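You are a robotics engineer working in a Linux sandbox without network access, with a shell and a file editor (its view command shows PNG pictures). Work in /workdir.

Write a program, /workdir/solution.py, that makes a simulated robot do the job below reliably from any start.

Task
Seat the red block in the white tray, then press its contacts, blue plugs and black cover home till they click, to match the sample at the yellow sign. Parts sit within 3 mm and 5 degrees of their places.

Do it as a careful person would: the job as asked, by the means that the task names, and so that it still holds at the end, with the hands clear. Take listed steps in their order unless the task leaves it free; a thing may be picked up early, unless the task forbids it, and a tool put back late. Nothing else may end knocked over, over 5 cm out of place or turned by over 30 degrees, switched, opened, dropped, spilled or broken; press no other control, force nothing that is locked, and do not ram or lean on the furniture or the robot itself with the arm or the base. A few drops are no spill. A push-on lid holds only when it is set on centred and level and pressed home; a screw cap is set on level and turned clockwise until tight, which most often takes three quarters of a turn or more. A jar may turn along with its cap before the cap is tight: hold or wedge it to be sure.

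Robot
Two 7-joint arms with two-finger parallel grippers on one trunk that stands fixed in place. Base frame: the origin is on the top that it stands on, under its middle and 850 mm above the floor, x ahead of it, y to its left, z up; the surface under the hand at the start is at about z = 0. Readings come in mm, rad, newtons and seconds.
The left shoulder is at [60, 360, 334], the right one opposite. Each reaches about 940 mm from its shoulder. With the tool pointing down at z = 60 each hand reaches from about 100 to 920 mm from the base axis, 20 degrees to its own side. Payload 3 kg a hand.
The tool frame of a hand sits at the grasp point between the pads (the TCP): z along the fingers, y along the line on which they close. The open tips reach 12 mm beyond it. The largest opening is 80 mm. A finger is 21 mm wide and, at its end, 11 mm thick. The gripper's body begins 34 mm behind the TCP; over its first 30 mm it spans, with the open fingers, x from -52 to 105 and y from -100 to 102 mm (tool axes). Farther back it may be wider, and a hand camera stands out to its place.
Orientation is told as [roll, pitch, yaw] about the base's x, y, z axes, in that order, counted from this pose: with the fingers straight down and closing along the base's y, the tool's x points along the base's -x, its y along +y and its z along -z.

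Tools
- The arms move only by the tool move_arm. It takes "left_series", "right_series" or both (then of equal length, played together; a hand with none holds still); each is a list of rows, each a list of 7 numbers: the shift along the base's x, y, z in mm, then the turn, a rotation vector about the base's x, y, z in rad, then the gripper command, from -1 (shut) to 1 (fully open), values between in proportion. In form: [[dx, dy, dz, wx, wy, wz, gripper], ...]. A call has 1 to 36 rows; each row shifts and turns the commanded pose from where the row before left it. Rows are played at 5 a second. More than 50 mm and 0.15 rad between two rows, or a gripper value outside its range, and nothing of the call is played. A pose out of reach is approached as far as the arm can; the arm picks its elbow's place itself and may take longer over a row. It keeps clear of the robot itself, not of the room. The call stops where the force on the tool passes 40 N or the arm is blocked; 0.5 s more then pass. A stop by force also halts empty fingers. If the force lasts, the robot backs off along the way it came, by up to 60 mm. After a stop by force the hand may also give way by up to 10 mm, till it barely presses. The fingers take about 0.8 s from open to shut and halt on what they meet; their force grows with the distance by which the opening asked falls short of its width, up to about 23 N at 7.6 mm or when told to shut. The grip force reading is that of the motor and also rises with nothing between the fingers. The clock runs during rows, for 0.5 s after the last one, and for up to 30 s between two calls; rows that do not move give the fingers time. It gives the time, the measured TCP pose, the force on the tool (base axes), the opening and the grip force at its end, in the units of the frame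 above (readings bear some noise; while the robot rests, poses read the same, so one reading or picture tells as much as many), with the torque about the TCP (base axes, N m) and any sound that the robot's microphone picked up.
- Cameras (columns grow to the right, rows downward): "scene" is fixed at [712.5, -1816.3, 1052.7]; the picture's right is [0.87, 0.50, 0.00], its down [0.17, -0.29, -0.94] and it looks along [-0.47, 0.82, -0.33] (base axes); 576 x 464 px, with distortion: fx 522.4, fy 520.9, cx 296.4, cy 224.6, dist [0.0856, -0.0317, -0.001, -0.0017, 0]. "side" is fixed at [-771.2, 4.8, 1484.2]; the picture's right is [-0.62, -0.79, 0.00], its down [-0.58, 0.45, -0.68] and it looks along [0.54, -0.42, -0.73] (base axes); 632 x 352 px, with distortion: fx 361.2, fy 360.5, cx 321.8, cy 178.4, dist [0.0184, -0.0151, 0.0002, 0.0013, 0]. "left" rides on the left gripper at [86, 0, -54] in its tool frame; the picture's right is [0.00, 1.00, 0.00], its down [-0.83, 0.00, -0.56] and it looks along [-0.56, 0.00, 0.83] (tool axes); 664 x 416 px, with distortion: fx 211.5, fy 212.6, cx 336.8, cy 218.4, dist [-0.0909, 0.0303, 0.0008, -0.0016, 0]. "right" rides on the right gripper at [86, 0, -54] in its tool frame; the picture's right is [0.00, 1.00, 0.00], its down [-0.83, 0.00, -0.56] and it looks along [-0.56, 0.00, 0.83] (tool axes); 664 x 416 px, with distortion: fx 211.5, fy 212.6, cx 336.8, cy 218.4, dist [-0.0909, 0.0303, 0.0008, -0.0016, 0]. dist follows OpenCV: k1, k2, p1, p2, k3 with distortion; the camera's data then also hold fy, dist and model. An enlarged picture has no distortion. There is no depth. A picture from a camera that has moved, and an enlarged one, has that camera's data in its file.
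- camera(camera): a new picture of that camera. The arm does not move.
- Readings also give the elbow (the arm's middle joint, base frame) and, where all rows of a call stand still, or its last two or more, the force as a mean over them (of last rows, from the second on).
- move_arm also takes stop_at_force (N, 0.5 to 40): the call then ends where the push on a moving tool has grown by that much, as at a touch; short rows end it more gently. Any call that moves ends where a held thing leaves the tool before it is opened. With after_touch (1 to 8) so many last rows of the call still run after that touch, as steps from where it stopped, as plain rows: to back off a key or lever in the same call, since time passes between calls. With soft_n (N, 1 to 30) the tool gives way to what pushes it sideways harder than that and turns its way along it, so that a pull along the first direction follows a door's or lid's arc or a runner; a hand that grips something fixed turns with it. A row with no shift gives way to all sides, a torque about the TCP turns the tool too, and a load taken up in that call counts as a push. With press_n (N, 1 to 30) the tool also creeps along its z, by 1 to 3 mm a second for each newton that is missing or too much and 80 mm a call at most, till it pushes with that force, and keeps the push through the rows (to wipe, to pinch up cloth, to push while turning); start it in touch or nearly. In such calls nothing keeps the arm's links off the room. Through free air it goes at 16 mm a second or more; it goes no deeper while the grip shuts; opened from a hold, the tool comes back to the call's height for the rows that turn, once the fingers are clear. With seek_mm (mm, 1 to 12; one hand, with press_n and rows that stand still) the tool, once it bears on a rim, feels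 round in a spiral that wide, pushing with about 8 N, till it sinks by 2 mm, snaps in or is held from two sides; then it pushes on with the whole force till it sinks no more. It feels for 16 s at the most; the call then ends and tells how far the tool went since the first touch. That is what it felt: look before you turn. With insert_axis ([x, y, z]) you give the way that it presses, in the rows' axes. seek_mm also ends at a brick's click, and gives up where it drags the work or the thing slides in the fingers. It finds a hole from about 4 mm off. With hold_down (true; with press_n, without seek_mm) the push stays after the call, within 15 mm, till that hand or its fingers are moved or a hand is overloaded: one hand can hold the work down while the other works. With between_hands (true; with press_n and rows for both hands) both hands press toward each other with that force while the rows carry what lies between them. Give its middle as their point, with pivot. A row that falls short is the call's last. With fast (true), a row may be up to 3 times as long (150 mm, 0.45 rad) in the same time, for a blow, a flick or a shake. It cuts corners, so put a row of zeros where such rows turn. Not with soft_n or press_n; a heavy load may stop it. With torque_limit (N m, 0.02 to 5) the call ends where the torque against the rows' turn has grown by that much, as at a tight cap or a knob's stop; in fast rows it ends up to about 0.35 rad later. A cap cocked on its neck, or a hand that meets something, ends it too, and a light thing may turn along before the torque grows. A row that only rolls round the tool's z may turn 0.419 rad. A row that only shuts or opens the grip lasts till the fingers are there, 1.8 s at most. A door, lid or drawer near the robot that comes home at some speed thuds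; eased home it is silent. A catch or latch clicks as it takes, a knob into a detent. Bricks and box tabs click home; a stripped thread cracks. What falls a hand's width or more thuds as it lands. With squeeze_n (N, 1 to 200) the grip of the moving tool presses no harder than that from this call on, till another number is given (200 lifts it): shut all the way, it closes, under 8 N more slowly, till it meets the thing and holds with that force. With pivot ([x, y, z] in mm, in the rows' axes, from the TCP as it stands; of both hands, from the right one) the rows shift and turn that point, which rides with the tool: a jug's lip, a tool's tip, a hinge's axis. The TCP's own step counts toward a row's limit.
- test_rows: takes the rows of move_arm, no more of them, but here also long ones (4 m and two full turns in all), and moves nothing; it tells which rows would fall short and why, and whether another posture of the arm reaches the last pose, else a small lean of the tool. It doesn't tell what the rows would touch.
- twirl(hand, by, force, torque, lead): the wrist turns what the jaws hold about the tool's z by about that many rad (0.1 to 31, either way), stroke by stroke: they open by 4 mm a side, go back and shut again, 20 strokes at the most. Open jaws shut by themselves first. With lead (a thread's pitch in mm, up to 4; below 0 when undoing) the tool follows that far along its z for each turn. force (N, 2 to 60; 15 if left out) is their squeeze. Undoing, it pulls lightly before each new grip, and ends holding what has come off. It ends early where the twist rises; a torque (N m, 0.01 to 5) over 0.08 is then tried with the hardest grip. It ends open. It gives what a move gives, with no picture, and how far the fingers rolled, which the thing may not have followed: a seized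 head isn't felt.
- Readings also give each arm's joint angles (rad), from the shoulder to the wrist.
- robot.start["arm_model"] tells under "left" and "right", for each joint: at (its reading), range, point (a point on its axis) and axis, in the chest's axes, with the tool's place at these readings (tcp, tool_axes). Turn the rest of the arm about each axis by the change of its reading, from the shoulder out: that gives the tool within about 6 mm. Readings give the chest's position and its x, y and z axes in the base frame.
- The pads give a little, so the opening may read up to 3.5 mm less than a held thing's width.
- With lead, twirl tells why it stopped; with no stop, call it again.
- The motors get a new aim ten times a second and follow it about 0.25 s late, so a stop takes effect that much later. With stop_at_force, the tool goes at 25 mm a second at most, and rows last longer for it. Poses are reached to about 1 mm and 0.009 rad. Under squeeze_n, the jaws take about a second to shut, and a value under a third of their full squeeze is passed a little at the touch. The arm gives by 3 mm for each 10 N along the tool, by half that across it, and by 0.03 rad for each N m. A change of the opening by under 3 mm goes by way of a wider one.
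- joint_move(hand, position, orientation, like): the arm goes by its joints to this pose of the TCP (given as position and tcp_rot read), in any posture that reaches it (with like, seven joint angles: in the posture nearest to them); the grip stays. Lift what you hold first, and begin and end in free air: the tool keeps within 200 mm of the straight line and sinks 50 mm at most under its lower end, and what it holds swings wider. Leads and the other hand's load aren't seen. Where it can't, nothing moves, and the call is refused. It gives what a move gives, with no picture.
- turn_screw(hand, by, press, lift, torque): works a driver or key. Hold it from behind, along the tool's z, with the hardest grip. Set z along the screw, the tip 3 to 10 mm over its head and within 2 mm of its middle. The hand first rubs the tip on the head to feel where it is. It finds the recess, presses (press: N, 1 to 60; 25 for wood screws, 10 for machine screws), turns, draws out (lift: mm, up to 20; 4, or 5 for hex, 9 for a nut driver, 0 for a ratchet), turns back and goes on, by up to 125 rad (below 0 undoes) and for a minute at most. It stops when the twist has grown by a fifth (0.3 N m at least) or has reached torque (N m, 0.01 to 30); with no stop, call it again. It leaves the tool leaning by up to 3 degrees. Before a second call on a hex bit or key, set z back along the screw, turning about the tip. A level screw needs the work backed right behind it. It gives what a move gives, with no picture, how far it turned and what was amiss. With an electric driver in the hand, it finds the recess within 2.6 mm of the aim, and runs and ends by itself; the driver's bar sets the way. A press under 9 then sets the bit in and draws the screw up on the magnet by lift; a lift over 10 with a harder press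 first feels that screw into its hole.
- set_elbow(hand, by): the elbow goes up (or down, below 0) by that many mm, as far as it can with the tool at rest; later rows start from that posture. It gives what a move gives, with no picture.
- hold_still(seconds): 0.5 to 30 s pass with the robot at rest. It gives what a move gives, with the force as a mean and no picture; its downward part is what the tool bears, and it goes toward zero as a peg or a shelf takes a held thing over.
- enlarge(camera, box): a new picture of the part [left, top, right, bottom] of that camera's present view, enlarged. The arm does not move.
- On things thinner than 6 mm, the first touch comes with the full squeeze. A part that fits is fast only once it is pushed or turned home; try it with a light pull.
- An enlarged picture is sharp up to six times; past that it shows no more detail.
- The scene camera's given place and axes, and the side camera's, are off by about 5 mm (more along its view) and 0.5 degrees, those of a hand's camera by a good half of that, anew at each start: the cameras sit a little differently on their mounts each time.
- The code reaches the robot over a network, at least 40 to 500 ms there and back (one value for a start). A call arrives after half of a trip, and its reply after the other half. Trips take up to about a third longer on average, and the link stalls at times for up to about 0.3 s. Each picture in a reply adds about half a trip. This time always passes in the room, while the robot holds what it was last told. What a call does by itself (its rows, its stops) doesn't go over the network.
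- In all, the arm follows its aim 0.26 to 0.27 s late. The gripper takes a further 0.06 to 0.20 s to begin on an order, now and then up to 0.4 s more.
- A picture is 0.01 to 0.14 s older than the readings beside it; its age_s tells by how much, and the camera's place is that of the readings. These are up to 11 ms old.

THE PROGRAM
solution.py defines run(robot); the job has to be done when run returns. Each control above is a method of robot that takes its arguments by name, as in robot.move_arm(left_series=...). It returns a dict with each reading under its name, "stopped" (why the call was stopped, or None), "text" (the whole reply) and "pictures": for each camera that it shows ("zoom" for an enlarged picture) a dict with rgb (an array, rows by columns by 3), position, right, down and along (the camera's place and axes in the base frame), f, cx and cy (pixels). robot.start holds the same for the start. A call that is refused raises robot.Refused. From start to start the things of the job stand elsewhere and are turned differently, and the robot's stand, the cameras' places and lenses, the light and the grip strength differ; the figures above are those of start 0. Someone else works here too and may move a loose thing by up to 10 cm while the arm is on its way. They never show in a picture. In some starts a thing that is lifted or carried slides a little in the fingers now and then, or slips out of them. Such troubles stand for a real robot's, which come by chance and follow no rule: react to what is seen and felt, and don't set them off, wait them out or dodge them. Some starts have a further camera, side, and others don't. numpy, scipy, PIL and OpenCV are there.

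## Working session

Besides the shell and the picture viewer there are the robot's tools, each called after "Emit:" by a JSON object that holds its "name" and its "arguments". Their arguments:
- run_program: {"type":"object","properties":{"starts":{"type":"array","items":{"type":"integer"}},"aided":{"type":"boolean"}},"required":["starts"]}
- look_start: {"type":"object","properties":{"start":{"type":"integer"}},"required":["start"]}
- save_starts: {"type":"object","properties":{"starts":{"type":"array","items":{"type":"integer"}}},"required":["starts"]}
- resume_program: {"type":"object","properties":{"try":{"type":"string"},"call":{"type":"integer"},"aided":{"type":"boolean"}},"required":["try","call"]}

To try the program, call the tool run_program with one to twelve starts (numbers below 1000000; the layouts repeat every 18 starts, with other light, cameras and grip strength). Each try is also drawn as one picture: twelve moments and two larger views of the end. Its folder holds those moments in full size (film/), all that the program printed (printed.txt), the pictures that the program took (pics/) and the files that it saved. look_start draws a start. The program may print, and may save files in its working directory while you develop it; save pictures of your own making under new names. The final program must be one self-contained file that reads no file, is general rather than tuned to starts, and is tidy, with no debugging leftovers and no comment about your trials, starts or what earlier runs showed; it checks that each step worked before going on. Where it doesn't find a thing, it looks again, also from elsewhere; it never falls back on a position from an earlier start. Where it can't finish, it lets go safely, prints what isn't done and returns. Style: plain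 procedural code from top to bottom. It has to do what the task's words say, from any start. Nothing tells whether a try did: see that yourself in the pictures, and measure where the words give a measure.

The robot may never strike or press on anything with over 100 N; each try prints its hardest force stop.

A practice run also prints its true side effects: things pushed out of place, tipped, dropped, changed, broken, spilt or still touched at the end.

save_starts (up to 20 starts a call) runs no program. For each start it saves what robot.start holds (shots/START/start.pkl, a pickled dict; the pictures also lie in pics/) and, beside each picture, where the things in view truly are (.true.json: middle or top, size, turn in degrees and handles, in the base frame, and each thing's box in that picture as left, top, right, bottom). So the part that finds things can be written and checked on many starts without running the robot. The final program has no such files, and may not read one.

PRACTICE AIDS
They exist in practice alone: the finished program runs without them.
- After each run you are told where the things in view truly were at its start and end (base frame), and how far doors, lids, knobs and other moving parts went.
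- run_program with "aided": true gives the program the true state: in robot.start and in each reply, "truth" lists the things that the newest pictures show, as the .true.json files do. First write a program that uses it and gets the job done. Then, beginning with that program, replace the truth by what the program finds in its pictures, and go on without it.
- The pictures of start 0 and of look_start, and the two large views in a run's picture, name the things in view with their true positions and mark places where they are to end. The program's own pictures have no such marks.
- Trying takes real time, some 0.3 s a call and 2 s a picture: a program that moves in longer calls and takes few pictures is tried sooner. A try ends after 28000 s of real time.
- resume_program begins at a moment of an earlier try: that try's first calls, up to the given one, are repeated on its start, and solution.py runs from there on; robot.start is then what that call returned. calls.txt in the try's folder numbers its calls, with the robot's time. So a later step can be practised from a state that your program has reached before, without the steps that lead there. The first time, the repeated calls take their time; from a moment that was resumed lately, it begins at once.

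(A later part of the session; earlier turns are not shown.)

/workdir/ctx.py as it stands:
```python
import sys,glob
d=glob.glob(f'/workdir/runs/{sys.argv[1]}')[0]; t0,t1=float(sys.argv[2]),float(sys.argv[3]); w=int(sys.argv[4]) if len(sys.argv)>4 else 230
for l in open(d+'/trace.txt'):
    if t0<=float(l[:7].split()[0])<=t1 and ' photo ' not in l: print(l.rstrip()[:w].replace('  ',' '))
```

Emit:
{"name": "run_program", "arguments": {"starts": [0,2,3,4,6,11,14,16,17,1,12,13], "aided": true}}

```text
start 0: the program ran to its end; ended at 420 s after 274 calls; force stops 0; side effects: none; picture: runs/021_start0/film.png
truly, at the start (base frame, mm): white tray middle [415.0, 71.0, 12.0], turned -27.0 degrees; red block middle [563.0, -60.0, 12.0], turned -141.0 degrees; silver contact middle [505.0, -178.0, 21.0], turned 174.0 degrees; gold contact middle [323.0, -94.0, 21.0], turned 111.0 degrees; silver contact middle [414.0, -81.0, 25.0], turned 135.0 degrees; silver contact middle [478.0, -161.0, 21.0], turned 143.0 degrees; silver contact middle [401.0, -129.0, 21.0], turned 100.0 degrees; black cover middle [306.0, 226.0, 10.0], turned -55.0 degrees; hopper lid middle [539.0, -470.0, 140.0], turned to -0.0 degrees (shut 0.0, open 112.0); backlight button middle [653.0, -455.0, 34.0], slid to -0.0 (shut 0.0, open 4.0); straight pin middle [451.0, -572.0, 110.0], turned 21.0 degrees; straight pin middle [439.0, -568.0, 110.0], turned 63.0 degrees; straight pin middle [430.0, -572.0, 110.0], turned 72.0 degrees; straight pin middle [423.0, -571.0, 110.0], turned 73.0 degrees; straight pin middle [434.0, -581.0, 110.0], turned -177.0 degrees; straight pin middle [434.0, -584.0, 110.0], turned -180.0 degrees
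truly, at the end (base frame, mm): white tray middle [415.0, 72.0, 12.0], turned -26.0 degrees; red block middle [416.0, 72.0, 27.0], turned -26.0 degrees; silver contact middle [422.0, 55.0, 44.0], turned -135.0 degrees; gold contact middle [399.0, 66.0, 44.0], turned 129.0 degrees; silver contact middle [432.0, 78.0, 44.0], turned -176.0 degrees; blue plug middle [444.0, 44.0, 42.0], turned -94.0 degrees; blue plug middle [388.0, 99.0, 42.0], turned 59.0 degrees; silver contact middle [377.0, 77.0, 44.0], turned 180.0 degrees; silver contact middle [410.0, 88.0, 44.0], turned 105.0 degrees; gold contact middle [455.0, 67.0, 44.0], turned 16.0 degrees; black cover middle [416.0, 72.0, 40.0], turned -26.0 degrees; hopper lid middle [539.0, -470.0, 140.0], turned to -0.0 degrees (shut 0.0, open 112.0)
truly, parts that move: hopper lid turns from 0 (shut) to 112 (open) degrees: -0 at the start, -0 to -0 on the way, -0 at the end; backlight button slides from 0 (shut) to 4 (open) mm: -0 at the start, -0 to -0 on the way, -0 at the end
420 Done.
real 937 cpu 116 pics 60 clicks 9

start 2: the program ran to its end; ended at 506 s after 275 calls; force stops 0; side effects: none; picture: runs/021_start2/film.png
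truly, at the start (base frame, mm): white tray middle [450.0, 45.0, 12.0], turned -54.0 degrees; red block middle [592.0, -177.0, 12.0], turned -95.0 degrees; silver contact middle [528.0, -90.0, 21.0], turned -160.0 degrees; gold contact middle [356.0, -89.0, 21.0], turned 135.0 degrees; silver contact middle [364.0, 23.0, 21.0], turned 28.0 degrees; blue plug middle [211.0, -24.0, 19.0], turned -158.0 degrees; blue plug middle [183.0, 77.0, 19.0], turned -86.0 degrees; silver contact middle [447.0, -168.0, 21.0], turned -50.0 degrees; silver contact middle [407.0, -145.0, 21.0], turned -12.0 degrees; gold contact middle [277.0, -85.0, 21.0], turned 133.0 degrees; black cover middle [336.0, 127.0, 10.0], turned -133.0 degrees; hopper lid middle [539.0, -470.0, 140.0], turned to -0.0 degrees (shut 0.0, open 112.0); backlight button middle [653.0, -455.0, 34.0], slid to -0.0 (shut 0.0, open 4.0); contact rack middle [357.0, -25.0, 10.0], turned 135.0 degrees
truly, at the end (base frame, mm): white tray middle [450.0, 45.0, 12.0], turned -54.0 degrees; red block middle [451.0, 45.0, 27.0], turned -54.0 degrees; silver contact middle [418.0, 68.0, 44.0], turned -138.0 degrees; gold contact middle [483.0, 22.0, 44.0], turned -144.0 degrees; silver contact middle [468.0, 42.0, 44.0], turned -26.0 degrees; blue plug middle [463.0, 7.0, 42.0], turned -169.0 degrees; blue plug middle [439.0, 82.0, 42.0], turned -111.0 degrees; silver contact middle [448.0, 27.0, 44.0], turned -13.0 degrees; silver contact middle [453.0, 62.0, 44.0], turned -82.0 degrees; gold contact middle [433.0, 48.0, 44.0], turned 153.0 degrees; black cover middle [451.0, 45.0, 40.0], turned -54.0 degrees; hopper lid middle [539.0, -470.0, 140.0], turned to -0.0 degrees (shut 0.0, open 112.0)
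truly, parts that move: hopper lid turns from 0 (shut) to 112 (open) degrees: -0 at the start, -0 to -0 on the way, -0 at the end; backlight button slides from 0 (shut) to 4 (open) mm: -0 at the start, -0 to -0 on the way, -0 at the end
505 Done.
real 989 cpu 112 pics 60 clicks 9

start 3: the program ran to its end; ended at 464 s after 267 calls; force stops 0; side effects: none; picture: runs/021_start3/film.png
truly, at the start (base frame, mm): white tray middle [448.0, 63.0, 12.0], turned 141.0 degrees; red block middle [569.0, -93.0, 12.0], turned 81.0 degrees; silver contact middle [371.0, -142.0, 21.0], turned 174.0 degrees; gold contact middle [504.0, -35.0, 21.0], turned -54.0 degrees; silver contact middle [454.0, -44.0, 21.0], turned -135.0 degrees; blue plug middle [290.0, 56.0, 19.0], turned -87.0 degrees; blue plug middle [333.0, 198.0, 19.0], turned 163.0 degrees; silver contact middle [407.0, -162.0, 21.0], turned 88.0 degrees; silver contact middle [222.0, -30.0, 21.0], turned -116.0 degrees; gold contact middle [373.0, -80.0, 24.0], turned -155.0 degrees; black cover middle [348.0, 129.0, 10.0], turned -135.0 degrees; hopper lid middle [539.0, -470.0, 140.0], turned to -0.0 degrees (shut 0.0, open 112.0); backlight button middle [653.0, -455.0, 34.0], slid to -0.0 (shut 0.0, open 4.0); contact rack middle [397.0, -72.0, 10.0], turned 138.0 degrees
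truly, at the end (base frame, mm): white tray middle [448.0, 63.0, 12.0], turned 141.0 degrees; red block middle [448.0, 64.0, 27.0], turned 141.0 degrees; silver contact middle [450.0, 46.0, 44.0], turned 94.0 degrees; gold contact middle [466.0, 66.0, 44.0], turned -34.0 degrees; silver contact middle [431.0, 62.0, 44.0], turned -84.0 degrees; blue plug middle [427.0, 97.0, 42.0], turned -139.0 degrees; blue plug middle [470.0, 31.0, 42.0], turned 129.0 degrees; silver contact middle [446.0, 81.0, 44.0], turned 123.0 degrees; silver contact middle [485.0, 50.0, 44.0], turned -144.0 degrees; gold contact middle [411.0, 78.0, 44.0], turned -148.0 degrees; black cover middle [448.0, 64.0, 40.0], turned -38.0 degrees; hopper lid middle [539.0, -470.0, 140.0], turned to -0.0 degrees (shut 0.0, open 112.0)
truly, parts that move: hopper lid turns from 0 (shut) to 112 (open) degrees: -0 at the start, -0 to -0 on the way, -0 at the end; backlight button slides from 0 (shut) to 4 (open) mm: -0 at the start, -0 to -0 on the way, -0 at the end
463 Done.
real 966 cpu 110 pics 60 clicks 9

start 4: the program ran to its end; ended at 557 s after 375 calls; force stops 1, the hardest at 40 N; side effects: none; picture: runs/021_start4/film.png
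truly, at the start (base frame, mm): white tray middle [350.0, -232.0, 12.0], turned 167.0 degrees; red block middle [346.0, -447.0, 12.0], turned 77.0 degrees; silver contact middle [250.0, -343.0, 21.0], turned -62.0 degrees; gold contact middle [149.0, -70.0, 21.0], turned 9.0 degrees; silver contact middle [394.0, -351.0, 21.0], turned -26.0 degrees; blue plug middle [194.0, -92.0, 19.0], turned 66.0 degrees; blue plug middle [170.0, -12.0, 19.0], turned -164.0 degrees; silver contact middle [176.0, -261.0, 21.0], turned 126.0 degrees; silver contact middle [183.0, -163.0, 6.0], turned -94.0 degrees; gold contact middle [267.0, -115.0, 21.0], turned 86.0 degrees; black cover middle [362.0, -63.0, 10.0], turned 27.0 degrees; backlight button middle [140.0, -683.0, 34.0], slid to -0.0 (shut 0.0, open 4.0)
truly, at the end (base frame, mm): white tray middle [350.0, -231.0, 12.0], turned 168.0 degrees; red block middle [350.0, -231.0, 27.0], turned 168.0 degrees; silver contact middle [359.0, -246.0, 44.0], turned 31.0 degrees; gold contact middle [364.0, -221.0, 44.0], turned -37.0 degrees; silver contact middle [340.0, -216.0, 44.0], turned 22.0 degrees; blue plug middle [384.0, -251.0, 42.0], turned 112.0 degrees; blue plug middle [315.0, -211.0, 42.0], turned -175.0 degrees; silver contact middle [389.0, -226.0, 44.0], turned 143.0 degrees; silver contact middle [335.0, -241.0, 44.0], turned -90.0 degrees; gold contact middle [310.0, -236.0, 44.0], turned 82.0 degrees; black cover middle [350.0, -231.0, 40.0], turned -12.0 degrees; hand press lever middle [444.0, 865.0, 278.0], turned to -0.0 degrees (shut 0.0, open 72.0); hopper lid middle [49.0, -613.0, 140.0], turned to -0.0 degrees (shut 0.0, open 112.0); backlight button middle [140.0, -683.0, 34.0], slid to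 -0.0 (shut 0.0, open 4.0)
truly, parts that move: backlight button slides from 0 (shut) to 4 (open) mm: -0 at the start, -0 to -0 on the way, -0 at the end; hand press lever turns from 0 (shut) to 72 (open) degrees: -0 at the start, -0 to -0 on the way, -0 at the end; hopper lid turns from 0 (shut) to 112 (open) degrees: -0 at the start, -0 to -0 on the way, -0 at the end
357 gold pin 8: its hole is out of reach with this grip
395 gold pin 8: its hole is out of reach with this grip
557 Done.
real 1090 cpu 143 pics 77 clicks 9

start 6: the program ran to its end; ended at 451 s after 303 calls; force stops 0; side effects: none; picture: runs/021_start6/film.png
truly, at the start (base frame, mm): white tray middle [434.0, 26.0, 12.0], turned 134.0 degrees; red block middle [558.0, -118.0, 12.0], turned -121.0 degrees; silver contact middle [432.0, -179.0, 21.0], turned -151.0 degrees; silver contact middle [244.0, -97.0, 21.0], turned 31.0 degrees; silver contact middle [356.0, -174.0, 21.0], turned 145.0 degrees; silver contact middle [516.0, -56.0, 21.0], turned -82.0 degrees; gold contact middle [334.0, -85.0, 21.0], turned 11.0 degrees; black cover middle [338.0, 121.0, 10.0], turned -125.0 degrees; hopper lid middle [539.0, -470.0, 140.0], turned to -0.0 degrees (shut 0.0, open 112.0); backlight button middle [653.0, -455.0, 34.0], slid to -0.0 (shut 0.0, open 4.0); straight pin middle [451.0, -572.0, 110.0], turned 21.0 degrees; bent pin middle [419.0, -556.0, 110.0], turned 45.0 degrees; straight pin middle [439.0, -568.0, 110.0], turned 63.0 degrees; straight pin middle [430.0, -572.0, 110.0], turned 72.0 degrees; straight pin middle [423.0, -571.0, 110.0], turned 73.0 degrees; straight pin middle [415.0, -567.0, 110.0], turned 100.0 degrees
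truly, at the end (base frame, mm): white tray middle [434.0, 26.0, 12.0], turned 134.0 degrees; red block middle [434.0, 27.0, 27.0], turned 134.0 degrees; silver contact middle [469.0, 9.0, 44.0], turned -137.0 degrees; gold contact middle [452.0, 27.0, 44.0], turned -51.0 degrees; silver contact middle [434.0, 9.0, 44.0], turned -60.0 degrees; blue plug middle [418.0, 63.0, 42.0], turned 60.0 degrees; blue plug middle [451.0, -9.0, 42.0], turned 14.0 degrees; silver contact middle [417.0, 27.0, 44.0], turned 160.0 degrees; silver contact middle [435.0, 45.0, 44.0], turned -57.0 degrees; gold contact middle [399.0, 45.0, 44.0], turned 98.0 degrees; black cover middle [434.0, 27.0, 40.0], turned -46.0 degrees; hopper lid middle [539.0, -470.0, 140.0], turned to -0.0 degrees (shut 0.0, open 112.0)
truly, parts that move: hopper lid turns from 0 (shut) to 112 (open) degrees: -0 at the start, -0 to -0 on the way, -0 at the end; backlight button slides from 0 (shut) to 4 (open) mm: -0 at the start, -0 to -0 on the way, -0 at the end
420 cover: it did not go over the pins
451 Done.
real 989 cpu 128 pics 67 clicks 9

start 11: the program ran to its end; ended at 606 s after 330 calls; force stops 0; side effects: none; picture: runs/021_start11/film.png
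truly, at the start (base frame, mm): white tray middle [432.0, 63.0, 12.0], turned -64.0 degrees; red block middle [575.0, -137.0, 12.0], turned -102.0 degrees; silver contact middle [507.0, -75.0, 21.0], turned -33.0 degrees; blue plug middle [339.0, 40.0, 19.0], turned -127.0 degrees; blue plug middle [299.0, 198.0, 19.0], turned 34.0 degrees; silver contact middle [391.0, -59.0, 25.0], turned 135.0 degrees; silver contact middle [532.0, -5.0, 21.0], turned -55.0 degrees; black cover middle [345.0, 148.0, 10.0], turned -136.0 degrees; hopper lid middle [539.0, -470.0, 140.0], turned to -0.0 degrees (shut 0.0, open 112.0); contact rack middle [357.0, -25.0, 10.0], turned 135.0 degrees
truly, at the end (base frame, mm): white tray middle [432.0, 63.0, 12.0], turned -64.0 degrees; red block middle [432.0, 64.0, 27.0], turned -64.0 degrees; silver contact middle [427.0, 47.0, 44.0], turned -24.0 degrees; gold contact middle [460.0, 35.0, 44.0], turned -94.0 degrees; silver contact middle [438.0, 80.0, 44.0], turned -111.0 degrees; blue plug middle [438.0, 24.0, 42.0], turned -98.0 degrees; blue plug middle [427.0, 103.0, 42.0], turned -60.0 degrees; silver contact middle [405.0, 92.0, 44.0], turned 147.0 degrees; silver contact middle [449.0, 58.0, 44.0], turned -8.0 degrees; gold contact middle [416.0, 69.0, 44.0], turned -53.0 degrees; black cover middle [432.0, 64.0, 40.0], turned 116.0 degrees; hopper lid middle [539.0, -470.0, 140.0], turned to -0.0 degrees (shut 0.0, open 112.0)
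truly, parts that move: hopper lid turns from 0 (shut) to 112 (open) degrees: -0 at the start, -0 to -0 on the way, -0 at the end
354 silver pin 6: it is no longer where it was
605 Done.
real 1084 cpu 155 pics 75 clicks 9

start 14: the program ran to its end; ended at 399 s after 266 calls; force stops 0; side effects: pressed on press display with the arm or base; picture: runs/021_start14/film.png
truly, at the start (base frame, mm): white tray middle [464.0, 42.0, 12.0], turned 137.0 degrees; red block middle [555.0, -94.0, 12.0], turned -110.0 degrees; gold contact middle [415.0, -9.0, 21.0], turned -32.0 degrees; silver contact middle [344.0, -70.0, 21.0], turned -154.0 degrees; blue plug middle [225.0, -9.0, 19.0], turned 134.0 degrees; blue plug middle [195.0, 62.0, 19.0], turned -113.0 degrees; silver contact middle [445.0, -52.0, 21.0], turned -72.0 degrees; silver contact middle [293.0, -60.0, 21.0], turned 60.0 degrees; gold contact middle [375.0, 26.0, 21.0], turned -24.0 degrees; black cover middle [337.0, 136.0, 10.0], turned -61.0 degrees; hopper lid middle [539.0, -470.0, 140.0], turned to -0.0 degrees (shut 0.0, open 112.0); backlight button middle [653.0, -455.0, 34.0], slid to -0.0 (shut 0.0, open 4.0); contact rack middle [357.0, -25.0, 10.0], turned 135.0 degrees
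truly, at the end (base frame, mm): white tray middle [464.0, 42.0, 12.0], turned 137.0 degrees; red block middle [464.0, 43.0, 27.0], turned 137.0 degrees; silver contact middle [464.0, 25.0, 44.0], turned 30.0 degrees; gold contact middle [481.0, 43.0, 44.0], turned 45.0 degrees; silver contact middle [446.0, 42.0, 44.0], turned 167.0 degrees; blue plug middle [483.0, 8.0, 42.0], turned 150.0 degrees; blue plug middle [445.0, 77.0, 42.0], turned -142.0 degrees; silver contact middle [500.0, 27.0, 44.0], turned -69.0 degrees; silver contact middle [463.0, 60.0, 44.0], turned 63.0 degrees; gold contact middle [428.0, 59.0, 44.0], turned 67.0 degrees; black cover middle [464.0, 43.0, 40.0], turned -42.0 degrees; hopper lid middle [539.0, -470.0, 140.0], turned to -0.0 degrees (shut 0.0, open 112.0)
truly, parts that move: hopper lid turns from 0 (shut) to 112 (open) degrees: -0 at the start, -0 to -0 on the way, -0 at the end; backlight button slides from 0 (shut) to 4 (open) mm: -0 at the start, -0 to -0 on the way, -0 at the end
396 clearing the hands: the arm was stopped on its way
399 clearing the hands: the arm was stopped on its way
399 Done.
real 869 cpu 108 pics 59 clicks 9

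start 16: the program ran to its end; ended at 430 s after 258 calls; force stops 0; side effects: none; picture: runs/021_start16/film.png
truly, at the start (base frame, mm): white tray middle [483.0, 66.0, 12.0], turned 50.0 degrees; red block middle [599.0, -35.0, 12.0], turned -157.0 degrees; silver contact middle [508.0, -125.0, 21.0], turned 49.0 degrees; silver contact middle [435.0, -89.0, 21.0], turned 163.0 degrees; blue plug middle [414.0, 105.0, 19.0], turned 21.0 degrees; silver contact middle [525.0, -3.0, 21.0], turned 51.0 degrees; silver contact middle [372.0, -28.0, 21.0], turned -1.0 degrees; gold contact middle [461.0, 164.0, 21.0], turned 15.0 degrees; black cover middle [341.0, 226.0, 10.0], turned -49.0 degrees; hopper lid middle [574.0, -434.0, 140.0], turned to -0.0 degrees (shut 0.0, open 112.0); backlight button middle [688.0, -420.0, 34.0], slid to -0.0 (shut 0.0, open 4.0); contact rack middle [392.0, 11.0, 10.0], turned 135.0 degrees; bent pin middle [455.0, -521.0, 110.0], turned 45.0 degrees; straight pin middle [486.0, -536.0, 110.0], turned 21.0 degrees; straight pin middle [474.0, -532.0, 110.0], turned 63.0 degrees; straight pin middle [466.0, -536.0, 110.0], turned 72.0 degrees
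truly, at the end (base frame, mm): white tray middle [483.0, 66.0, 12.0], turned 50.0 degrees; red block middle [483.0, 67.0, 27.0], turned 50.0 degrees; silver contact middle [501.0, 69.0, 44.0], turned 60.0 degrees; gold contact middle [485.0, 49.0, 44.0], turned 126.0 degrees; silver contact middle [469.0, 30.0, 44.0], turned 170.0 degrees; blue plug middle [450.0, 46.0, 42.0], turned 16.0 degrees; blue plug middle [517.0, 88.0, 42.0], turned 111.0 degrees; silver contact middle [465.0, 65.0, 44.0], turned 70.0 degrees; silver contact middle [481.0, 84.0, 44.0], turned 32.0 degrees; gold contact middle [497.0, 104.0, 44.0], turned -24.0 degrees; black cover middle [483.0, 67.0, 40.0], turned 50.0 degrees; hopper lid middle [574.0, -434.0, 140.0], turned to -0.0 degrees (shut 0.0, open 112.0)
truly, parts that move: hopper lid turns from 0 (shut) to 112 (open) degrees: -0 at the start, -0 to -0 on the way, -0 at the end; backlight button slides from 0 (shut) to 4 (open) mm: -0 at the start, -0 to -0 on the way, -0 at the end
430 Done.
real 930 cpu 104 pics 56 clicks 9

start 17: the program ran to its end; ended at 410 s after 271 calls; force stops 0; side effects: none; picture: runs/021_start17/film.png
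truly, at the start (base frame, mm): white tray middle [477.0, -71.0, 12.0], turned 135.0 degrees; red block middle [632.0, -219.0, 12.0], turned -179.0 degrees; silver contact middle [485.0, -210.0, 21.0], turned -84.0 degrees; gold contact middle [386.0, -201.0, 21.0], turned -110.0 degrees; silver contact middle [473.0, -159.0, 21.0], turned 44.0 degrees; blue plug middle [198.0, 10.0, 19.0], turned 18.0 degrees; blue plug middle [275.0, 51.0, 19.0], turned 22.0 degrees; silver contact middle [340.0, -159.0, 21.0], turned -148.0 degrees; silver contact middle [421.0, -112.0, 21.0], turned 25.0 degrees; gold contact middle [385.0, -76.0, 21.0], turned 132.0 degrees; black cover middle [378.0, 21.0, 10.0], turned -146.0 degrees; hopper lid middle [539.0, -540.0, 140.0], turned to -0.0 degrees (shut 0.0, open 112.0); backlight button middle [653.0, -526.0, 34.0], slid to -0.0 (shut 0.0, open 4.0); bent pin middle [419.0, -627.0, 110.0], turned 45.0 degrees; straight pin middle [451.0, -642.0, 110.0], turned 21.0 degrees; straight pin middle [439.0, -638.0, 110.0], turned 63.0 degrees
truly, at the end (base frame, mm): white tray middle [477.0, -71.0, 12.0], turned 135.0 degrees; red block middle [477.0, -70.0, 27.0], turned 135.0 degrees; silver contact middle [477.0, -88.0, 44.0], turned -147.0 degrees; gold contact middle [494.0, -70.0, 44.0], turned -49.0 degrees; silver contact middle [512.0, -87.0, 44.0], turned 44.0 degrees; blue plug middle [459.0, -35.0, 42.0], turned -41.0 degrees; blue plug middle [495.0, -105.0, 42.0], turned -3.0 degrees; silver contact middle [477.0, -52.0, 44.0], turned -147.0 degrees; silver contact middle [459.0, -70.0, 44.0], turned -19.0 degrees; gold contact middle [441.0, -53.0, 44.0], turned -140.0 degrees; black cover middle [477.0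, -70.0, 40.0], turned -45.0 degrees; hopper lid middle [539.0, -540.0, 140.0], turned to -0.0 degrees (shut 0.0, open 112.0)
truly, parts that move: hopper lid turns from 0 (shut) to 112 (open) degrees: -0 at the start, -0 to -0 on the way, -0 at the end; backlight button slides from 0 (shut) to 4 (open) mm: -0 at the start, -0 to -0 on the way, -0 at the end
410 Done.
real 898 cpu 116 pics 59 clicks 9

start 1: the program ran to its end; ended at 448 s after 290 calls; force stops 0; side effects: pressed on press display with the arm or base; picture: runs/021_start1/film.png
truly, at the start (base frame, mm): white tray middle [491.0, -1.0, 12.0], turned 114.0 degrees; red block middle [571.0, -137.0, 12.0], turned -131.0 degrees; silver contact middle [436.0, -154.0, 21.0], turned -136.0 degrees; gold contact middle [388.0, 56.0, 21.0], turned -79.0 degrees; silver contact middle [283.0, -126.0, 21.0], turned 35.0 degrees; blue plug middle [264.0, 0.0, 19.0], turned -1.0 degrees; silver contact middle [379.0, -122.0, 21.0], turned 56.0 degrees; silver contact middle [310.0, -26.0, 21.0], turned 38.0 degrees; gold contact middle [331.0, 66.0, 21.0], turned -34.0 degrees; black cover middle [332.0, 140.0, 10.0], turned -135.0 degrees; hopper lid middle [539.0, -470.0, 140.0], turned to -0.0 degrees (shut 0.0, open 112.0); backlight button middle [653.0, -455.0, 34.0], slid to -0.0 (shut 0.0, open 4.0); contact rack middle [357.0, -25.0, 10.0], turned 135.0 degrees
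truly, at the end (base frame, mm): white tray middle [491.0, -1.0, 12.0], turned 114.0 degrees; red block middle [492.0, -1.0, 27.0], turned 114.0 degrees; silver contact middle [475.0, 5.0, 44.0], turned -111.0 degrees; gold contact middle [508.0, -8.0, 44.0], turned -25.0 degrees; silver contact middle [498.0, 15.0, 44.0], turned 25.0 degrees; blue plug middle [496.0, -41.0, 42.0], turned -6.0 degrees; blue plug middle [487.0, 38.0, 42.0], turned -45.0 degrees; silver contact middle [485.0, -18.0, 44.0], turned -23.0 degrees; silver contact middle [519.0, -30.0, 44.0], turned 14.0 degrees; gold contact middle [465.0, 28.0, 44.0], turned -54.0 degrees; black cover middle [492.0, -1.0, 40.0], turned -66.0 degrees; hopper lid middle [539.0, -470.0, 140.0], turned to -0.0 degrees (shut 0.0, open 112.0)
truly, parts that move: hopper lid turns from 0 (shut) to 112 (open) degrees: -0 at the start, -0 to -0 on the way, -0 at the end; backlight button slides from 0 (shut) to 4 (open) mm: -0 at the start, -0 to -0 on the way, -0 at the end
393 cover: it did not go over the pins
404 cover: it did not go over the pins
442 clearing the hands: the arm was stopped on its way
448 clearing the hands: the arm was stopped on its way
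448 Done.
real 944 cpu 110 pics 63 clicks 9

start 12: the program ran to its end; ended at 444 s after 272 calls; force stops 0; side effects: none; picture: runs/021_start12/film.png
truly, at the start (base frame, mm): white tray middle [467.0, 36.0, 12.0], turned 139.0 degrees; red block middle [542.0, -104.0, 12.0], turned -125.0 degrees; silver contact middle [383.0, -191.0, 21.0], turned 150.0 degrees; silver contact middle [437.0, -36.0, 21.0], turned 76.0 degrees; silver contact middle [463.0, -64.0, 21.0], turned -175.0 degrees; silver contact middle [346.0, -102.0, 21.0], turned -75.0 degrees; black cover middle [337.0, 160.0, 10.0], turned -166.0 degrees; hopper lid middle [539.0, -470.0, 140.0], turned to -0.0 degrees (shut 0.0, open 112.0); backlight button middle [653.0, -455.0, 34.0], slid to -0.0 (shut 0.0, open 4.0); contact rack middle [357.0, -25.0, 10.0], turned 135.0 degrees; bent pin middle [419.0, -556.0, 110.0], turned 45.0 degrees; straight pin middle [451.0, -572.0, 110.0], turned 21.0 degrees; straight pin middle [439.0, -568.0, 110.0], turned 63.0 degrees; straight pin middle [430.0, -572.0, 110.0], turned 72.0 degrees; straight pin middle [415.0, -567.0, 110.0], turned 100.0 degrees; straight pin middle [423.0, -571.0, 110.0], turned 73.0 degrees
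truly, at the end (base frame, mm): white tray middle [467.0, 36.0, 12.0], turned 139.0 degrees; red block middle [467.0, 36.0, 27.0], turned 139.0 degrees; silver contact middle [504.0, 21.0, 44.0], turned -161.0 degrees; gold contact middle [431.0, 51.0, 44.0], turned 75.0 degrees; silver contact middle [468.0, 19.0, 44.0], turned 35.0 degrees; blue plug middle [488.0, 2.0, 42.0], turned -67.0 degrees; blue plug middle [447.0, 70.0, 42.0], turned -110.0 degrees; silver contact middle [466.0, 54.0, 44.0], turned -151.0 degrees; silver contact middle [450.0, 35.0, 44.0], turned -72.0 degrees; gold contact middle [485.0, 38.0, 44.0], turned -133.0 degrees; black cover middle [467.0, 36.0, 40.0], turned 140.0 degrees; hopper lid middle [539.0, -470.0, 140.0], turned to -0.0 degrees (shut 0.0, open 112.0)
truly, parts that move: hopper lid turns from 0 (shut) to 112 (open) degrees: -0 at the start, -0 to -0 on the way, -0 at the end; backlight button slides from 0 (shut) to 4 (open) mm: -0 at the start, -0 to -0 on the way, -0 at the end
409 cover: it did not go over the pins
444 Done.
real 960 cpu 106 pics 59 clicks 9

start 13: the program ran to its end; ended at 438 s after 263 calls; force stops 0; side effects: none; picture: runs/021_start13/film.png
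truly, at the start (base frame, mm): white tray middle [451.0, 45.0, 12.0], turned -38.0 degrees; red block middle [569.0, -141.0, 12.0], turned 70.0 degrees; silver contact middle [519.0, -75.0, 21.0], turned -153.0 degrees; gold contact middle [329.0, -53.0, 21.0], turned 175.0 degrees; silver contact middle [409.0, -48.0, 25.0], turned -152.0 degrees; blue plug middle [220.0, 20.0, 19.0], turned 12.0 degrees; blue plug middle [284.0, 210.0, 19.0], turned 123.0 degrees; silver contact middle [396.0, -10.0, 21.0], turned 116.0 degrees; silver contact middle [369.0, -65.0, 25.0], turned -27.0 degrees; gold contact middle [401.0, -133.0, 21.0], turned -14.0 degrees; black cover middle [356.0, 139.0, 10.0], turned -127.0 degrees; hopper lid middle [539.0, -470.0, 140.0], turned to -0.0 degrees (shut 0.0, open 112.0); backlight button middle [653.0, -455.0, 34.0], slid to -0.0 (shut 0.0, open 4.0); contact rack middle [357.0, -25.0, 10.0], turned 135.0 degrees; straight pin middle [451.0, -572.0, 110.0], turned 21.0 degrees
truly, at the end (base frame, mm): white tray middle [451.0, 45.0, 12.0], turned -38.0 degrees; red block middle [451.0, 45.0, 27.0], turned -38.0 degrees; silver contact middle [414.0, 58.0, 44.0], turned -116.0 degrees; gold contact middle [489.0, 32.0, 44.0], turned -105.0 degrees; silver contact middle [449.0, 63.0, 44.0], turned 153.0 degrees; blue plug middle [473.0, 12.0, 42.0], turned -27.0 degrees; blue plug middle [430.0, 78.0, 42.0], turned 25.0 degrees; silver contact middle [453.0, 27.0, 44.0], turned -179.0 degrees; silver contact middle [469.0, 47.0, 44.0], turned -25.0 degrees; gold contact middle [434.0, 43.0, 44.0], turned 97.0 degrees; black cover middle [451.0, 45.0, 40.0], turned -38.0 degrees; hopper lid middle [539.0, -470.0, 140.0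], turned to -0.0 degrees (shut 0.0, open 112.0)
truly, parts that move: hopper lid turns from 0 (shut) to 112 (open) degrees: -0 at the start, -0 to -0 on the way, -0 at the end; backlight button slides from 0 (shut) to 4 (open) mm: -0 at the start, -0 to -0 on the way, -0 at the end
437 Done.
real 932 cpu 109 pics 59 clicks 9
```

```bash
cd /workdir; python3 ctx.py 021_start14 384 400 260; echo; python3 ctx.py 021_start1 432 450 260; echo; for s in 0 2 3 6 11 12 13 16 17; do echo "== $s"; tail -9 runs/021_start$s/trace.txt | grep "play\|elbow" | sed 's/err.*w [0-9.]* / /' | cut -c1-150; done
```

```text
 384.7  play r 5 <570.3 -109.3 223.8|107.9 0.0 0.1> err [-0.6 0. -0.4] F [0.3 0.2 0.3] w 38.10 e70 [ 156. -234. 619.]
 385.9 elbow 70.27 -> 49.63 [ 165.4 -253.  622.3] None
 387.7  play r 5 <565.0 -294.2 275.3|78.6 0.2 0.0> err [ 0.6 -0.7 -0.6] F [ 1.1 0. -0.3] w 38.10 e-18 [ 127. -370. 654.]
 389.3  play r 5 <498.5 -446.2 328.1|49.3 -0.3 -0.1> err [-1.5 0.2 0.5] F [-0.4 -0.3 0.4] w 38.10 e-107 [ 31. -464. 644.]
 390.3 elbow -107.48 -> -90.16 [ 33.6 -446.7 649.6] None
 396.0  play r 5 <405.0 -546.7 375.5|21.3 -0.2 -0.0> err [ 8.  5.8 -3.8] F [0. 0.4 0.3] w 38.10 e-203 [ -74. -518. 585.] ['the right forearm leant on something, up to 181 N', 'hardest press of base, trunk or arm so far: 180 N', 'stops so far: 1', 'stopped
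 396.0 PRINT clearing the hands: the arm was stopped on its way
 397.3 elbow -203.03 -> -146.56 [ -68.5 -457.1 616.4] None
 398.6  play r 2 <352.1 -579.7 399.9|7.8 -0.5 0.2> err [ 2.1 0.3 -0.1] F [ 0.4 -0.6 0. ] w 38.10 e-199 [-116. -477. 583.] ['the right forearm leant on something, up to 15 N', 'hardest press of base, trunk or arm so far: 180 N', 'stops so far: 2', 'stopped
 398.6 PRINT clearing the hands: the arm was stopped on its way
 398.6 PRINT Done.

 433.1  play r 5 <549.6 -355.4 288.8|61.3 -0.2 0.1> err [-1.2 1.  2.3] F [-1.1 -0.4 -0.6] w 37.50 e-66 [ 106. -425. 651.]
 434.7 elbow -65.63 -> -24.37 [ 106.3 -383.9 655.2] None
 436.4  play r 5 <466.2 -493.4 343.6|34.7 -0.2 0.2> err [0.6 1.4 0.3] F [-0.3 0.2 -0.7] w 37.50 e-144 [ -7. -490. 625.]
 437.6 elbow -144.48 -> -104.64 [  0.7 -450.7 643.8] None
 442.5  play r 5 <385.4 -560.3 383.0|15.4 0.0 -0.1> err [ 35.4 19.7 -17. ] F [-0.9 -0.1 0.2] w 37.50 e-193 [ -89. -495. 590.] ['the right forearm leant on something, up to 180 N', 'hardest press of base, trunk or arm so far: 179 N', 'stops so far: 1', 'st
 442.5 PRINT clearing the hands: the arm was stopped on its way
 443.6 elbow -193.11 -> -169.48 [ -85.4 -469.5 606.2] None
 447.8  play r 2 <355.4 -578.2 396.1|9.1 0.0 -0.3> err [ 5.4 1.8 -3.9] F [0.4 0.2 0.3] w 37.50 e-188 [-113. -466. 588.] ['the right forearm leant on something, up to 125 N', 'hardest press of base, trunk or arm so far: 179 N', 'stops so far: 2', 'stopped i
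 447.8 PRINT clearing the hands: the arm was stopped on its way
 447.8 PRINT Done.

== 0
 412.9   play r 3  <394.3 16.0 172.3|154.5 -0.1 -0.2>  e-18 [ 152. -284.  640.] 
 414.9   play r 5  <475.6 -147.4 231.8|117.3 -0.4 -0.2>  e5 [ 102. -333.  658.] 
 416.5   play r 5  <491.0 -318.4 287.9|81.0 0.3 0.1>  e7 [  50. -354.  660.] 
 418.1   play r 5  <442.7 -469.0 343.5|44.4 -0.1 0.3>  e-11 [ -10. -351.  651.] 
 419.7   play r 5  <349.9 -581.6 399.9|8.0 0.0 -0.1>  e-36 [ -53. -319.  638.] 
== 2
 496.2   play r 5  <564.9 -113.7 223.7|98.7 -0.2 0.2>  e6 [ 179. -296.  633.] 
 498.1   play r 5  <558.3 -295.1 275.1|71.9 -0.1 0.0>  e-5 [ 120. -357.  657.] 
 500.9   play r 5  <497.4 -445.5 327.2|45.1 -0.1 0.0>  e-43 [  40. -400.  658.] 
 502.8   play r 5  <396.2 -551.7 378.7|18.7 0.1 -0.1>  e-81 [ -49. -391.  639.] 
 504.2  elbow -81.21 -> -56.09 [ -46.4 -364.   640.6] None
 505.4   play r 2  <350.3 -579.7 399.8|7.7 -0.2 -0.0>  e-70 [ -71. -348.  632.] 
== 3
 453.8  elbow -99.75 -> -55.24 [ 240.3 -243.   578.6] None
 455.9   play r 5  <563.5 -79.7 222.5|112.9 0.0 -0.1>  e-24 [ 199. -310.  626.] 
 457.9   play r 5  <567.7 -261.9 271.2|83.4 -0.2 0.0>  e0 [ 138. -345.  652.] 
 459.8   play r 5  <514.2 -421.8 319.8|54.4 -0.1 -0.1>  e4 [  61. -356.  662.] 
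 462.0   play r 5  <418.2 -536.2 371.5|25.3 0.0 0.0>  e-15 [ -13. -340.  652.] 
 463.4   play r 3  <349.6 -580.1 400.7|7.9 0.2 0.3>  e-29 [ -48. -315.  638.] 
== 6
 443.7  elbow -68.82 -> -42.83 [ 221.1 -257.7  600.6] None
 445.3   play r 5  <549.7 -127.1 227.2|104.5 -0.1 0.1>  e-10 [ 168. -320.  636.] 
 446.9   play r 5  <542.4 -308.3 280.4|74.1 -0.1 -0.3>  e5 [ 102. -351.  657.] 
 448.5   play r 5  <478.4 -460.8 335.4|44.3 0.1 0.0>  e-3 [  28. -356.  660.] 
 450.2   play r 5  <373.7 -564.7 387.8|13.5 0.1 -0.1>  e-33 [ -45. -331.  642.] 
 451.0   play r 1  <350.2 -579.5 400.0|8.1 -0.1 -0.1>  e-38 [ -55. -321.  637.] 
== 11
 596.1   play r 5  <559.2 -102.1 225.6|91.5 -0.2 -0.1>  e3 [ 179. -296.  629.] 
 598.0   play r 5  <558.5 -286.2 276.0|66.8 0.1 0.0>  e-4 [ 125. -355.  654.] 
 600.1   play r 5  <495.1 -443.0 327.1|42.2 0.1 0.2>  e-42 [  37. -399.  659.] 
 602.7   play r 5  <396.3 -551.6 379.1|18.0 -0.1 0.0>  e-86 [ -55. -394.  638.] 
 604.1  elbow -86.23 -> -61.22 [ -45.4 -370.4  640. ] None
 605.4   play r 2  <349.8 -581.9 398.3|7.8 -0.3 0.0>  e-74 [ -73. -351.  633.] 
== 12
 434.5  elbow -75.67 -> -48.93 [ 242.3 -251.8  581.5] None
 437.2   play r 5  <572.7 -111.2 225.4|109.4 0.1 -0.1>  e-19 [ 196. -315.  629.] 
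 438.9   play r 5  <563.4 -293.0 274.5|79.7 -0.2 -0.0>  e5 [ 125. -346.  657.] 
 440.6   play r 5  <499.2 -447.2 329.9|49.4 -0.2 -0.2>  e2 [  45. -355.  658.] 
 442.5   play r 5  <395.9 -554.1 380.2|19.7 0.0 0.0>  e-19 [ -24. -333.  648.] 
 443.5   play r 2  <352.8 -579.2 400.1|7.8 0.0 -0.2>  e-25 [ -46. -312.  639.] 
== 13
 428.2   play r 3  <491.8 92.0 171.9|141.2 -0.1 0.2>  e-33 [ 226. -233.  589.] 
 430.7   play r 5  <557.8 -94.6 221.0|112.2 -0.3 0.2>  e-11 [ 192. -302.  628.] 
 432.5   play r 5  <559.4 -275.6 271.4|83.2 -0.3 0.0>  e-1 [ 125. -350.  652.] 
 434.2   play r 5  <511.8 -424.3 322.7|54.0 0.2 0.0>  e-11 [  56. -370.  659.] 
 436.0   play r 5  <419.8 -533.3 369.9|25.1 0.0 0.2>  e-45 [ -23. -370.  653.] 
 437.4   play r 3  <348.9 -581.7 403.9|7.7 0.2 0.1>  e-63 [ -68. -341.  635.] 
== 16
 421.8   play r 5  <519.8 -71.1 218.8|41.4 0.1 0.1>  e-5 [ 167. -299.  637.] 
 423.6   play r 5  <541.6 -254.6 273.7|31.8 -0.1 0.0>  e-3 [ 111. -352.  654.] 
 425.4   play r 5  <501.4 -411.2 323.6|22.9 -0.2 -0.3>  e-20 [  42. -378.  661.] 
 427.2   play r 5  <416.9 -530.5 372.6|13.6 0.0 0.0>  e-62 [ -35. -383.  648.] 
 428.7  elbow -61.52 -> -14.76 [ -16.4 -340.   649.6] None
 430.1   play r 3  <352.3 -579.4 399.4|7.9 -0.1 0.0>  e-39 [ -56. -322.  641.] 
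== 17
 401.4   play r 5  <475.6 -264.0 235.9|102.1 0.1 -0.2>  e-99 [  94. -454.  642.] 
 402.5  elbow -98.99 -> -70.80 [  88.3 -426.1  653.2] None
 404.1   play r 5  <460.4 -402.2 300.1|66.0 -0.1 -0.1>  e-132 [   6. -487.  631.] 
 405.4  elbow -131.73 -> -78.93 [   8.  -433.9  645.9] None
 407.7   play r 5  <401.9 -519.8 361.6|29.8 0.1 0.3>  e-204 [ -74. -522.  584.] 
 408.9  elbow -204.08 -> -142.29 [ -71.3 -455.7  616.8] None
 410.2   play r 3  <350.6 -579.7 400.7|7.6 -0.1 0.1>  e-218 [-122. -496.  567.] 
```

View /workdir/runs/021_start14/film.png

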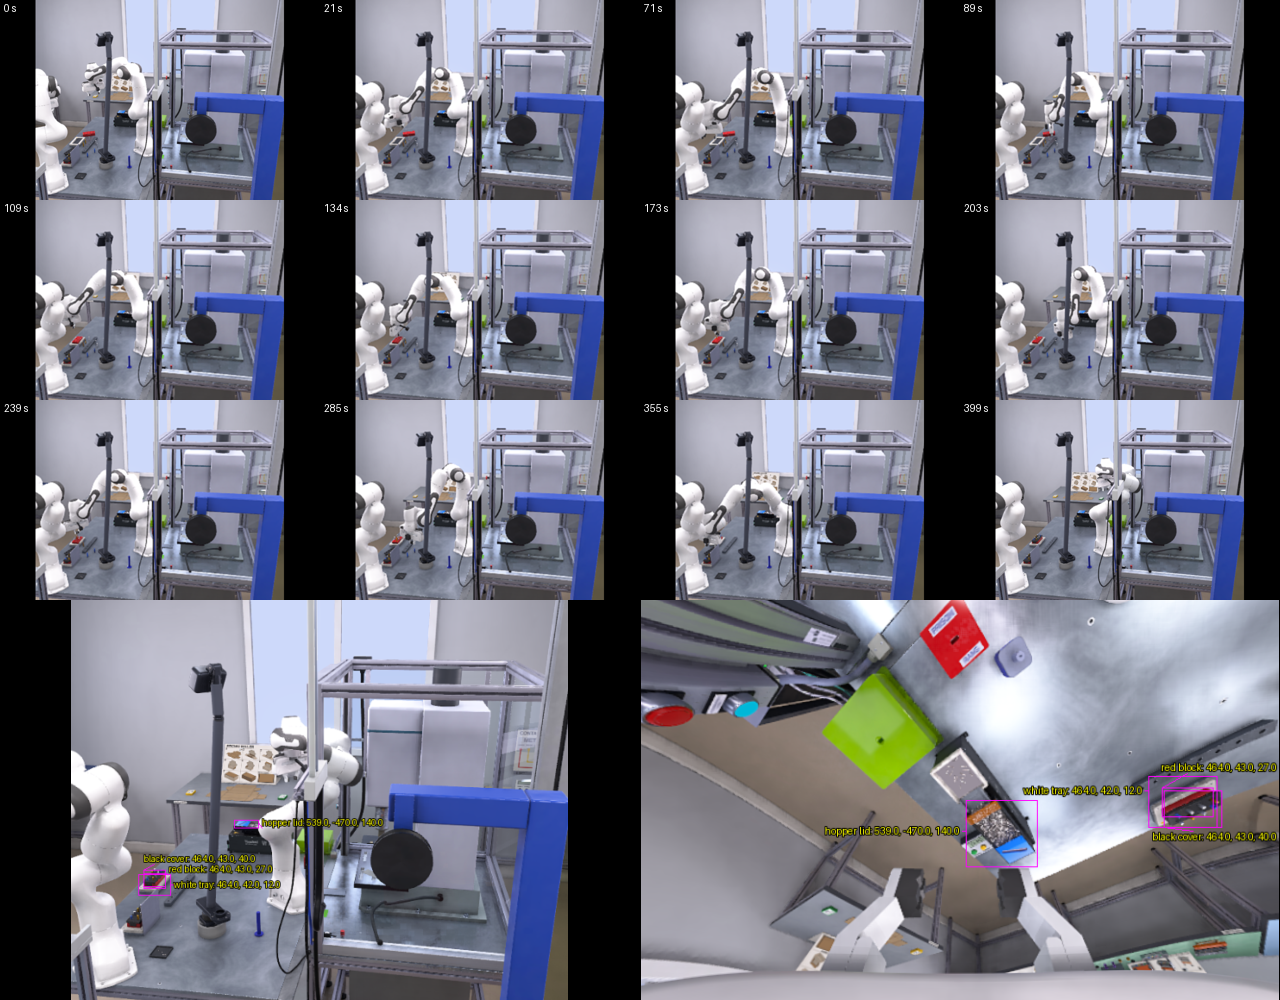

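```bash
cd /workdir && grep -c noway runs/021_*/trace.txt | tr '\n' ' '; echo; grep noway runs/021_start4/trace.txt | awk 'NR%6==1' | cut -c1-420 | head -16; python3 ctx.py 021_start4 330 358 200 | grep -v noway; grep -n "40 N\|stopped" runs/021_start4/trace.txt | cut -c1-300 | grep -v "grown\|touch" | head
```

```text
runs/021_start0/trace.txt:0 runs/021_start1/trace.txt:1 runs/021_start11/trace.txt:0 runs/021_start12/trace.txt:0 runs/021_start13/trace.txt:0 runs/021_start14/trace.txt:0 runs/021_start16/trace.txt:6 runs/021_start17/trace.txt:0 runs/021_start2/trace.txt:1 runs/021_start3/trace.txt:0 runs/021_start4/trace.txt:16 runs/021_start6/trace.txt:1 
  85.0   noway r <279.3 82.3 202.5|-79.7 0.0 0.0> strain 1.11 n12 every row is in reach
 176.2   noway l <175.8 -260.3 62.0|-165.0 0.0 0.0> strain 0.41 n9 left hand would fall short: row 6, 8, 9 (row 6: the arm would meet the other arm; short by 22.0 mm and 0.07 rad; no clear posture reaches the last pose from here; it does with the tool turned by [-0.227, 0.122, 0.0] rad about the base axes)
 176.2   noway l <175.8 -260.3 62.0|150.0 0.0 -0.0> strain 0.55 n15 left hand would fall short: row 10, 11, 12, 14, 15 (row 10: the arm would meet the robot's body; short by 16.0 mm and 0.122 rad; no clear posture reaches the last pose from here)
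 331.1  play r 8 7.0 <335.5 -240.5 63.3|33.3 0.1 -0.1> err [ 0.1 0.4 -0.1] F [0.3 0.2 0.8] w 6.60 e11 [ 144. -311. 646.] ['stops so far: 1, the hardest at 40 N']
 331.1 lower -2.88
 332.9  play r 6 16.0 <336.2 -240.1 55.8|33.2 0.2 -0.1> err [0.8 0.8 7. ] F [0.1 0.5 0.8] w 6.70 e21 [ 155. -296. 640.] ['heard: snap', 'stops so far: 1, the hardest at 40 N', 'stopped in row 6 (rig
 332.9 lower 0.62
 334.2  play r 1 <335.7 -241.1 55.7|33.2 0.1 -0.1> err [-0.5 -1. -0.1] F [ 0.8 -0.1 -0.6] w 12.80 e18 [ 155. -299. 644.] ['stops so far: 1, the hardest at 40 N']
 335.2  play r 1 <337.0 -242.3 96.1|33.3 0.1 -0.2> err [ 1. -1.8 0.3] F [0.5 0. 0.4] w 12.80 e-20 [ 105. -362. 657.] ['stops so far: 1, the hardest at 40 N']
 335.2 == seat_pin 7 gold real 732 cpu 85
 337.4  play r 4 <407.9 -130.9 141.1|60.1 -0.2 0.0> err [-0.2 1. -0.6] F [-0.5 0. -0.2] w 12.80 e-1 [ 127. -318. 651.] ['stops so far: 1, the hardest at 40 N']
 339.5  play r 6 <377.5 -26.8 141.3|105.0 0.1 0.1> err [-1.2 1. -0.4] F [-0.3 -0.1 1. ] w 12.80 e6 [ 133. -275. 642.] ['stops so far: 1, the hardest at 40 N']
 339.5 find_pins [pic46,pic47] g[ 267.2 -114.5  20.9  0.3]:0.75 s[ 260.8 -149.7  6.2  89. ]:0.20 s[ 288.7 -111.9  19.9  1.4]:0.16 s[257.5 -95.1 24.5  5.2]:0.11
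 348.4  play r 13 <266.3 -113.5 62.3|179.8 -0.1 0.2> err [-0.8 0.8 -0.6] F [ 0.3 -0.3 0. ] w 21.60 e4 [ 126. -275. 642.] ['stops so far: 1, the hardest at 40 N']
 348.4 grasp gold <267.2 -114.6 -0.1|0.0 -0.1 -0.3> [right,<267.2 -114.4 33.9|180.0 0.0 0.0>] 22
 350.3  play r 4 4.0 <267.2 -113.9 34.0|179.8 0.1 -0.1> err [-0.1 0.5 0.1] F [-1.  0.1 0.2] w 21.60 e8 [ 150. -240. 624.] ['stops so far: 1, the hardest at 40 N']
 351.5  play r 1 <267.1 -114.0 33.7|179.8 0.1 -0.2> err [-0.2 0.2 -0.2] F [-0.2 0.  0. ] w 5.00 e7 [ 152. -240. 623.] ['stops so far: 1, the hardest at 40 N']
 351.5 closed <0.0 0.0 34.3|-0.0 -0.1 0.0> 5.00
 351.5 == put_down right real 764 cpu 90
 353.8  play r 7 <266.5 -115.3 48.3|179.8 0.1 -0.2> err [-0.7 -0.9 -0.7] F [-0.8 -0.4 0.9] w 5.00 e14 [ 135. -249. 634.] ['stops so far: 1, the hardest at 40 N']
 355.9  play r 6 3.5 <266.9 -115.0 33.4|179.8 0.1 -0.2> err [-0. -0.2 0.7] F [ 0.2 -0.2 1.8] w 5.00 e11 [ 149. -237. 624.] ['stops so far: 1, the hardest at 40 N', 'stopped in row 6 (right hand):
 357.4  play r 1 <266.8 -115.1 33.3|179.8 0.1 -0.2> err [-0.1 -0.1 -0.1] F [0.3 0.2 0. ] w 16.90 e11 [ 149. -237. 624.] ['stops so far: 1, the hardest at 40 N']
 357.4 PRINT gold pin 8: its hole is out of reach with this grip
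 357.4 == seat_pin 7 gold real 773 cpu 91
 357.4 == search_patch [ 267. -114.9  -0.9] real 773 cpu 91
77: 120.6   play r 8 7.0 <350.3 -231.5 44.9|167.5 0.2 0.0> err [ 0.4  1.  11.7] F [ 0.1  1.  -1.9] w 49.80 e24 [ 174. -283.  631.] ['stopped in row 5 (right hand): the force on the tool changed by as muc']
79: 121.8   play r 7 9.0 <349.6 -231.8 43.8|167.5 0.2 0.0> err [-0.3  0.7 11.4] F [ 0.7 -0.3 -1.1] w 49.80 e23 [ 172. -286.  632.] ['stopped in row 3 (right hand): the force on the tool changed by as muc']
83: 136.4   play r 1  <349.4 -230.2 36.5|168.3 0.3 0.1> err [0. 0. 0.] F [ 0.  -0.3 -0.8] w 58.90 e20 [ 182. -283.  624.] ['stops so far: 1, the hardest at 40 N']
84: 139.3   play r 5  <368.1 -174.5 159.0|167.7 0.1 0.2> err [ 0.9 -0.1 -2.2] F [-0.5 -0.1  0.2] w 58.90 e-28 [  82. -380.  658.] ['stops so far: 1, the hardest at 40 N']
86: 142.6   play r 12  <408.1 -249.2 162.1|78.0 -0.2 0.0> err [-0.2 -0.5  0.9] F [0.9 0.  1.3] w 58.90 e-19 [  81. -374.  660.] ['stops so far: 1, the hardest at 40 N']
91: 145.7   play r 5  <298.3 -204.4 115.7|100.8 20.2 -0.2> err [0.1 0.6 0.4] F [ 0.  -0.8 -0.1] w 58.90 e6 [  73. -344.  660.] ['stops so far: 1, the hardest at 40 N']
93: 148.0   play r 7  <300.9 -307.6 115.6|55.8 19.9 0.3> err [-1.2 -0.3  0.3] F [-0.5 -0.4 -0.6] w 58.90 e-6 [  60. -366.  661.] ['stops so far: 1, the hardest at 40 N']
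96: 154.9   play r 5  <357.9 -426.8 257.5|32.0 10.0 0.4> err [-0.5 -0.9 -0.2] F [-0.5 -0.6 -0.2] w 58.90 e-73 [ -55. -409.  634.] ['stops so far: 1, the hardest at 40 N']
98: 157.7   play r 5  <348.3 -579.1 401.7|7.7 0.0 0.1> err [-1.7  0.9  1.7] F [-0.8  0.6 -0.3] w 58.90 e-80 [ -78. -355.  633.] ['stops so far: 1, the hardest at 40 N']
99: 164.1   play l 28  <335.7 -223.6 156.0|150.8 -0.2 0.0> err [-0.1 -2.1 -0.5] F [0.4 0.4 0.1] w 80.20 e12 [166. 163. 573.] ['stops so far: 1, the hardest at 40 N']
```

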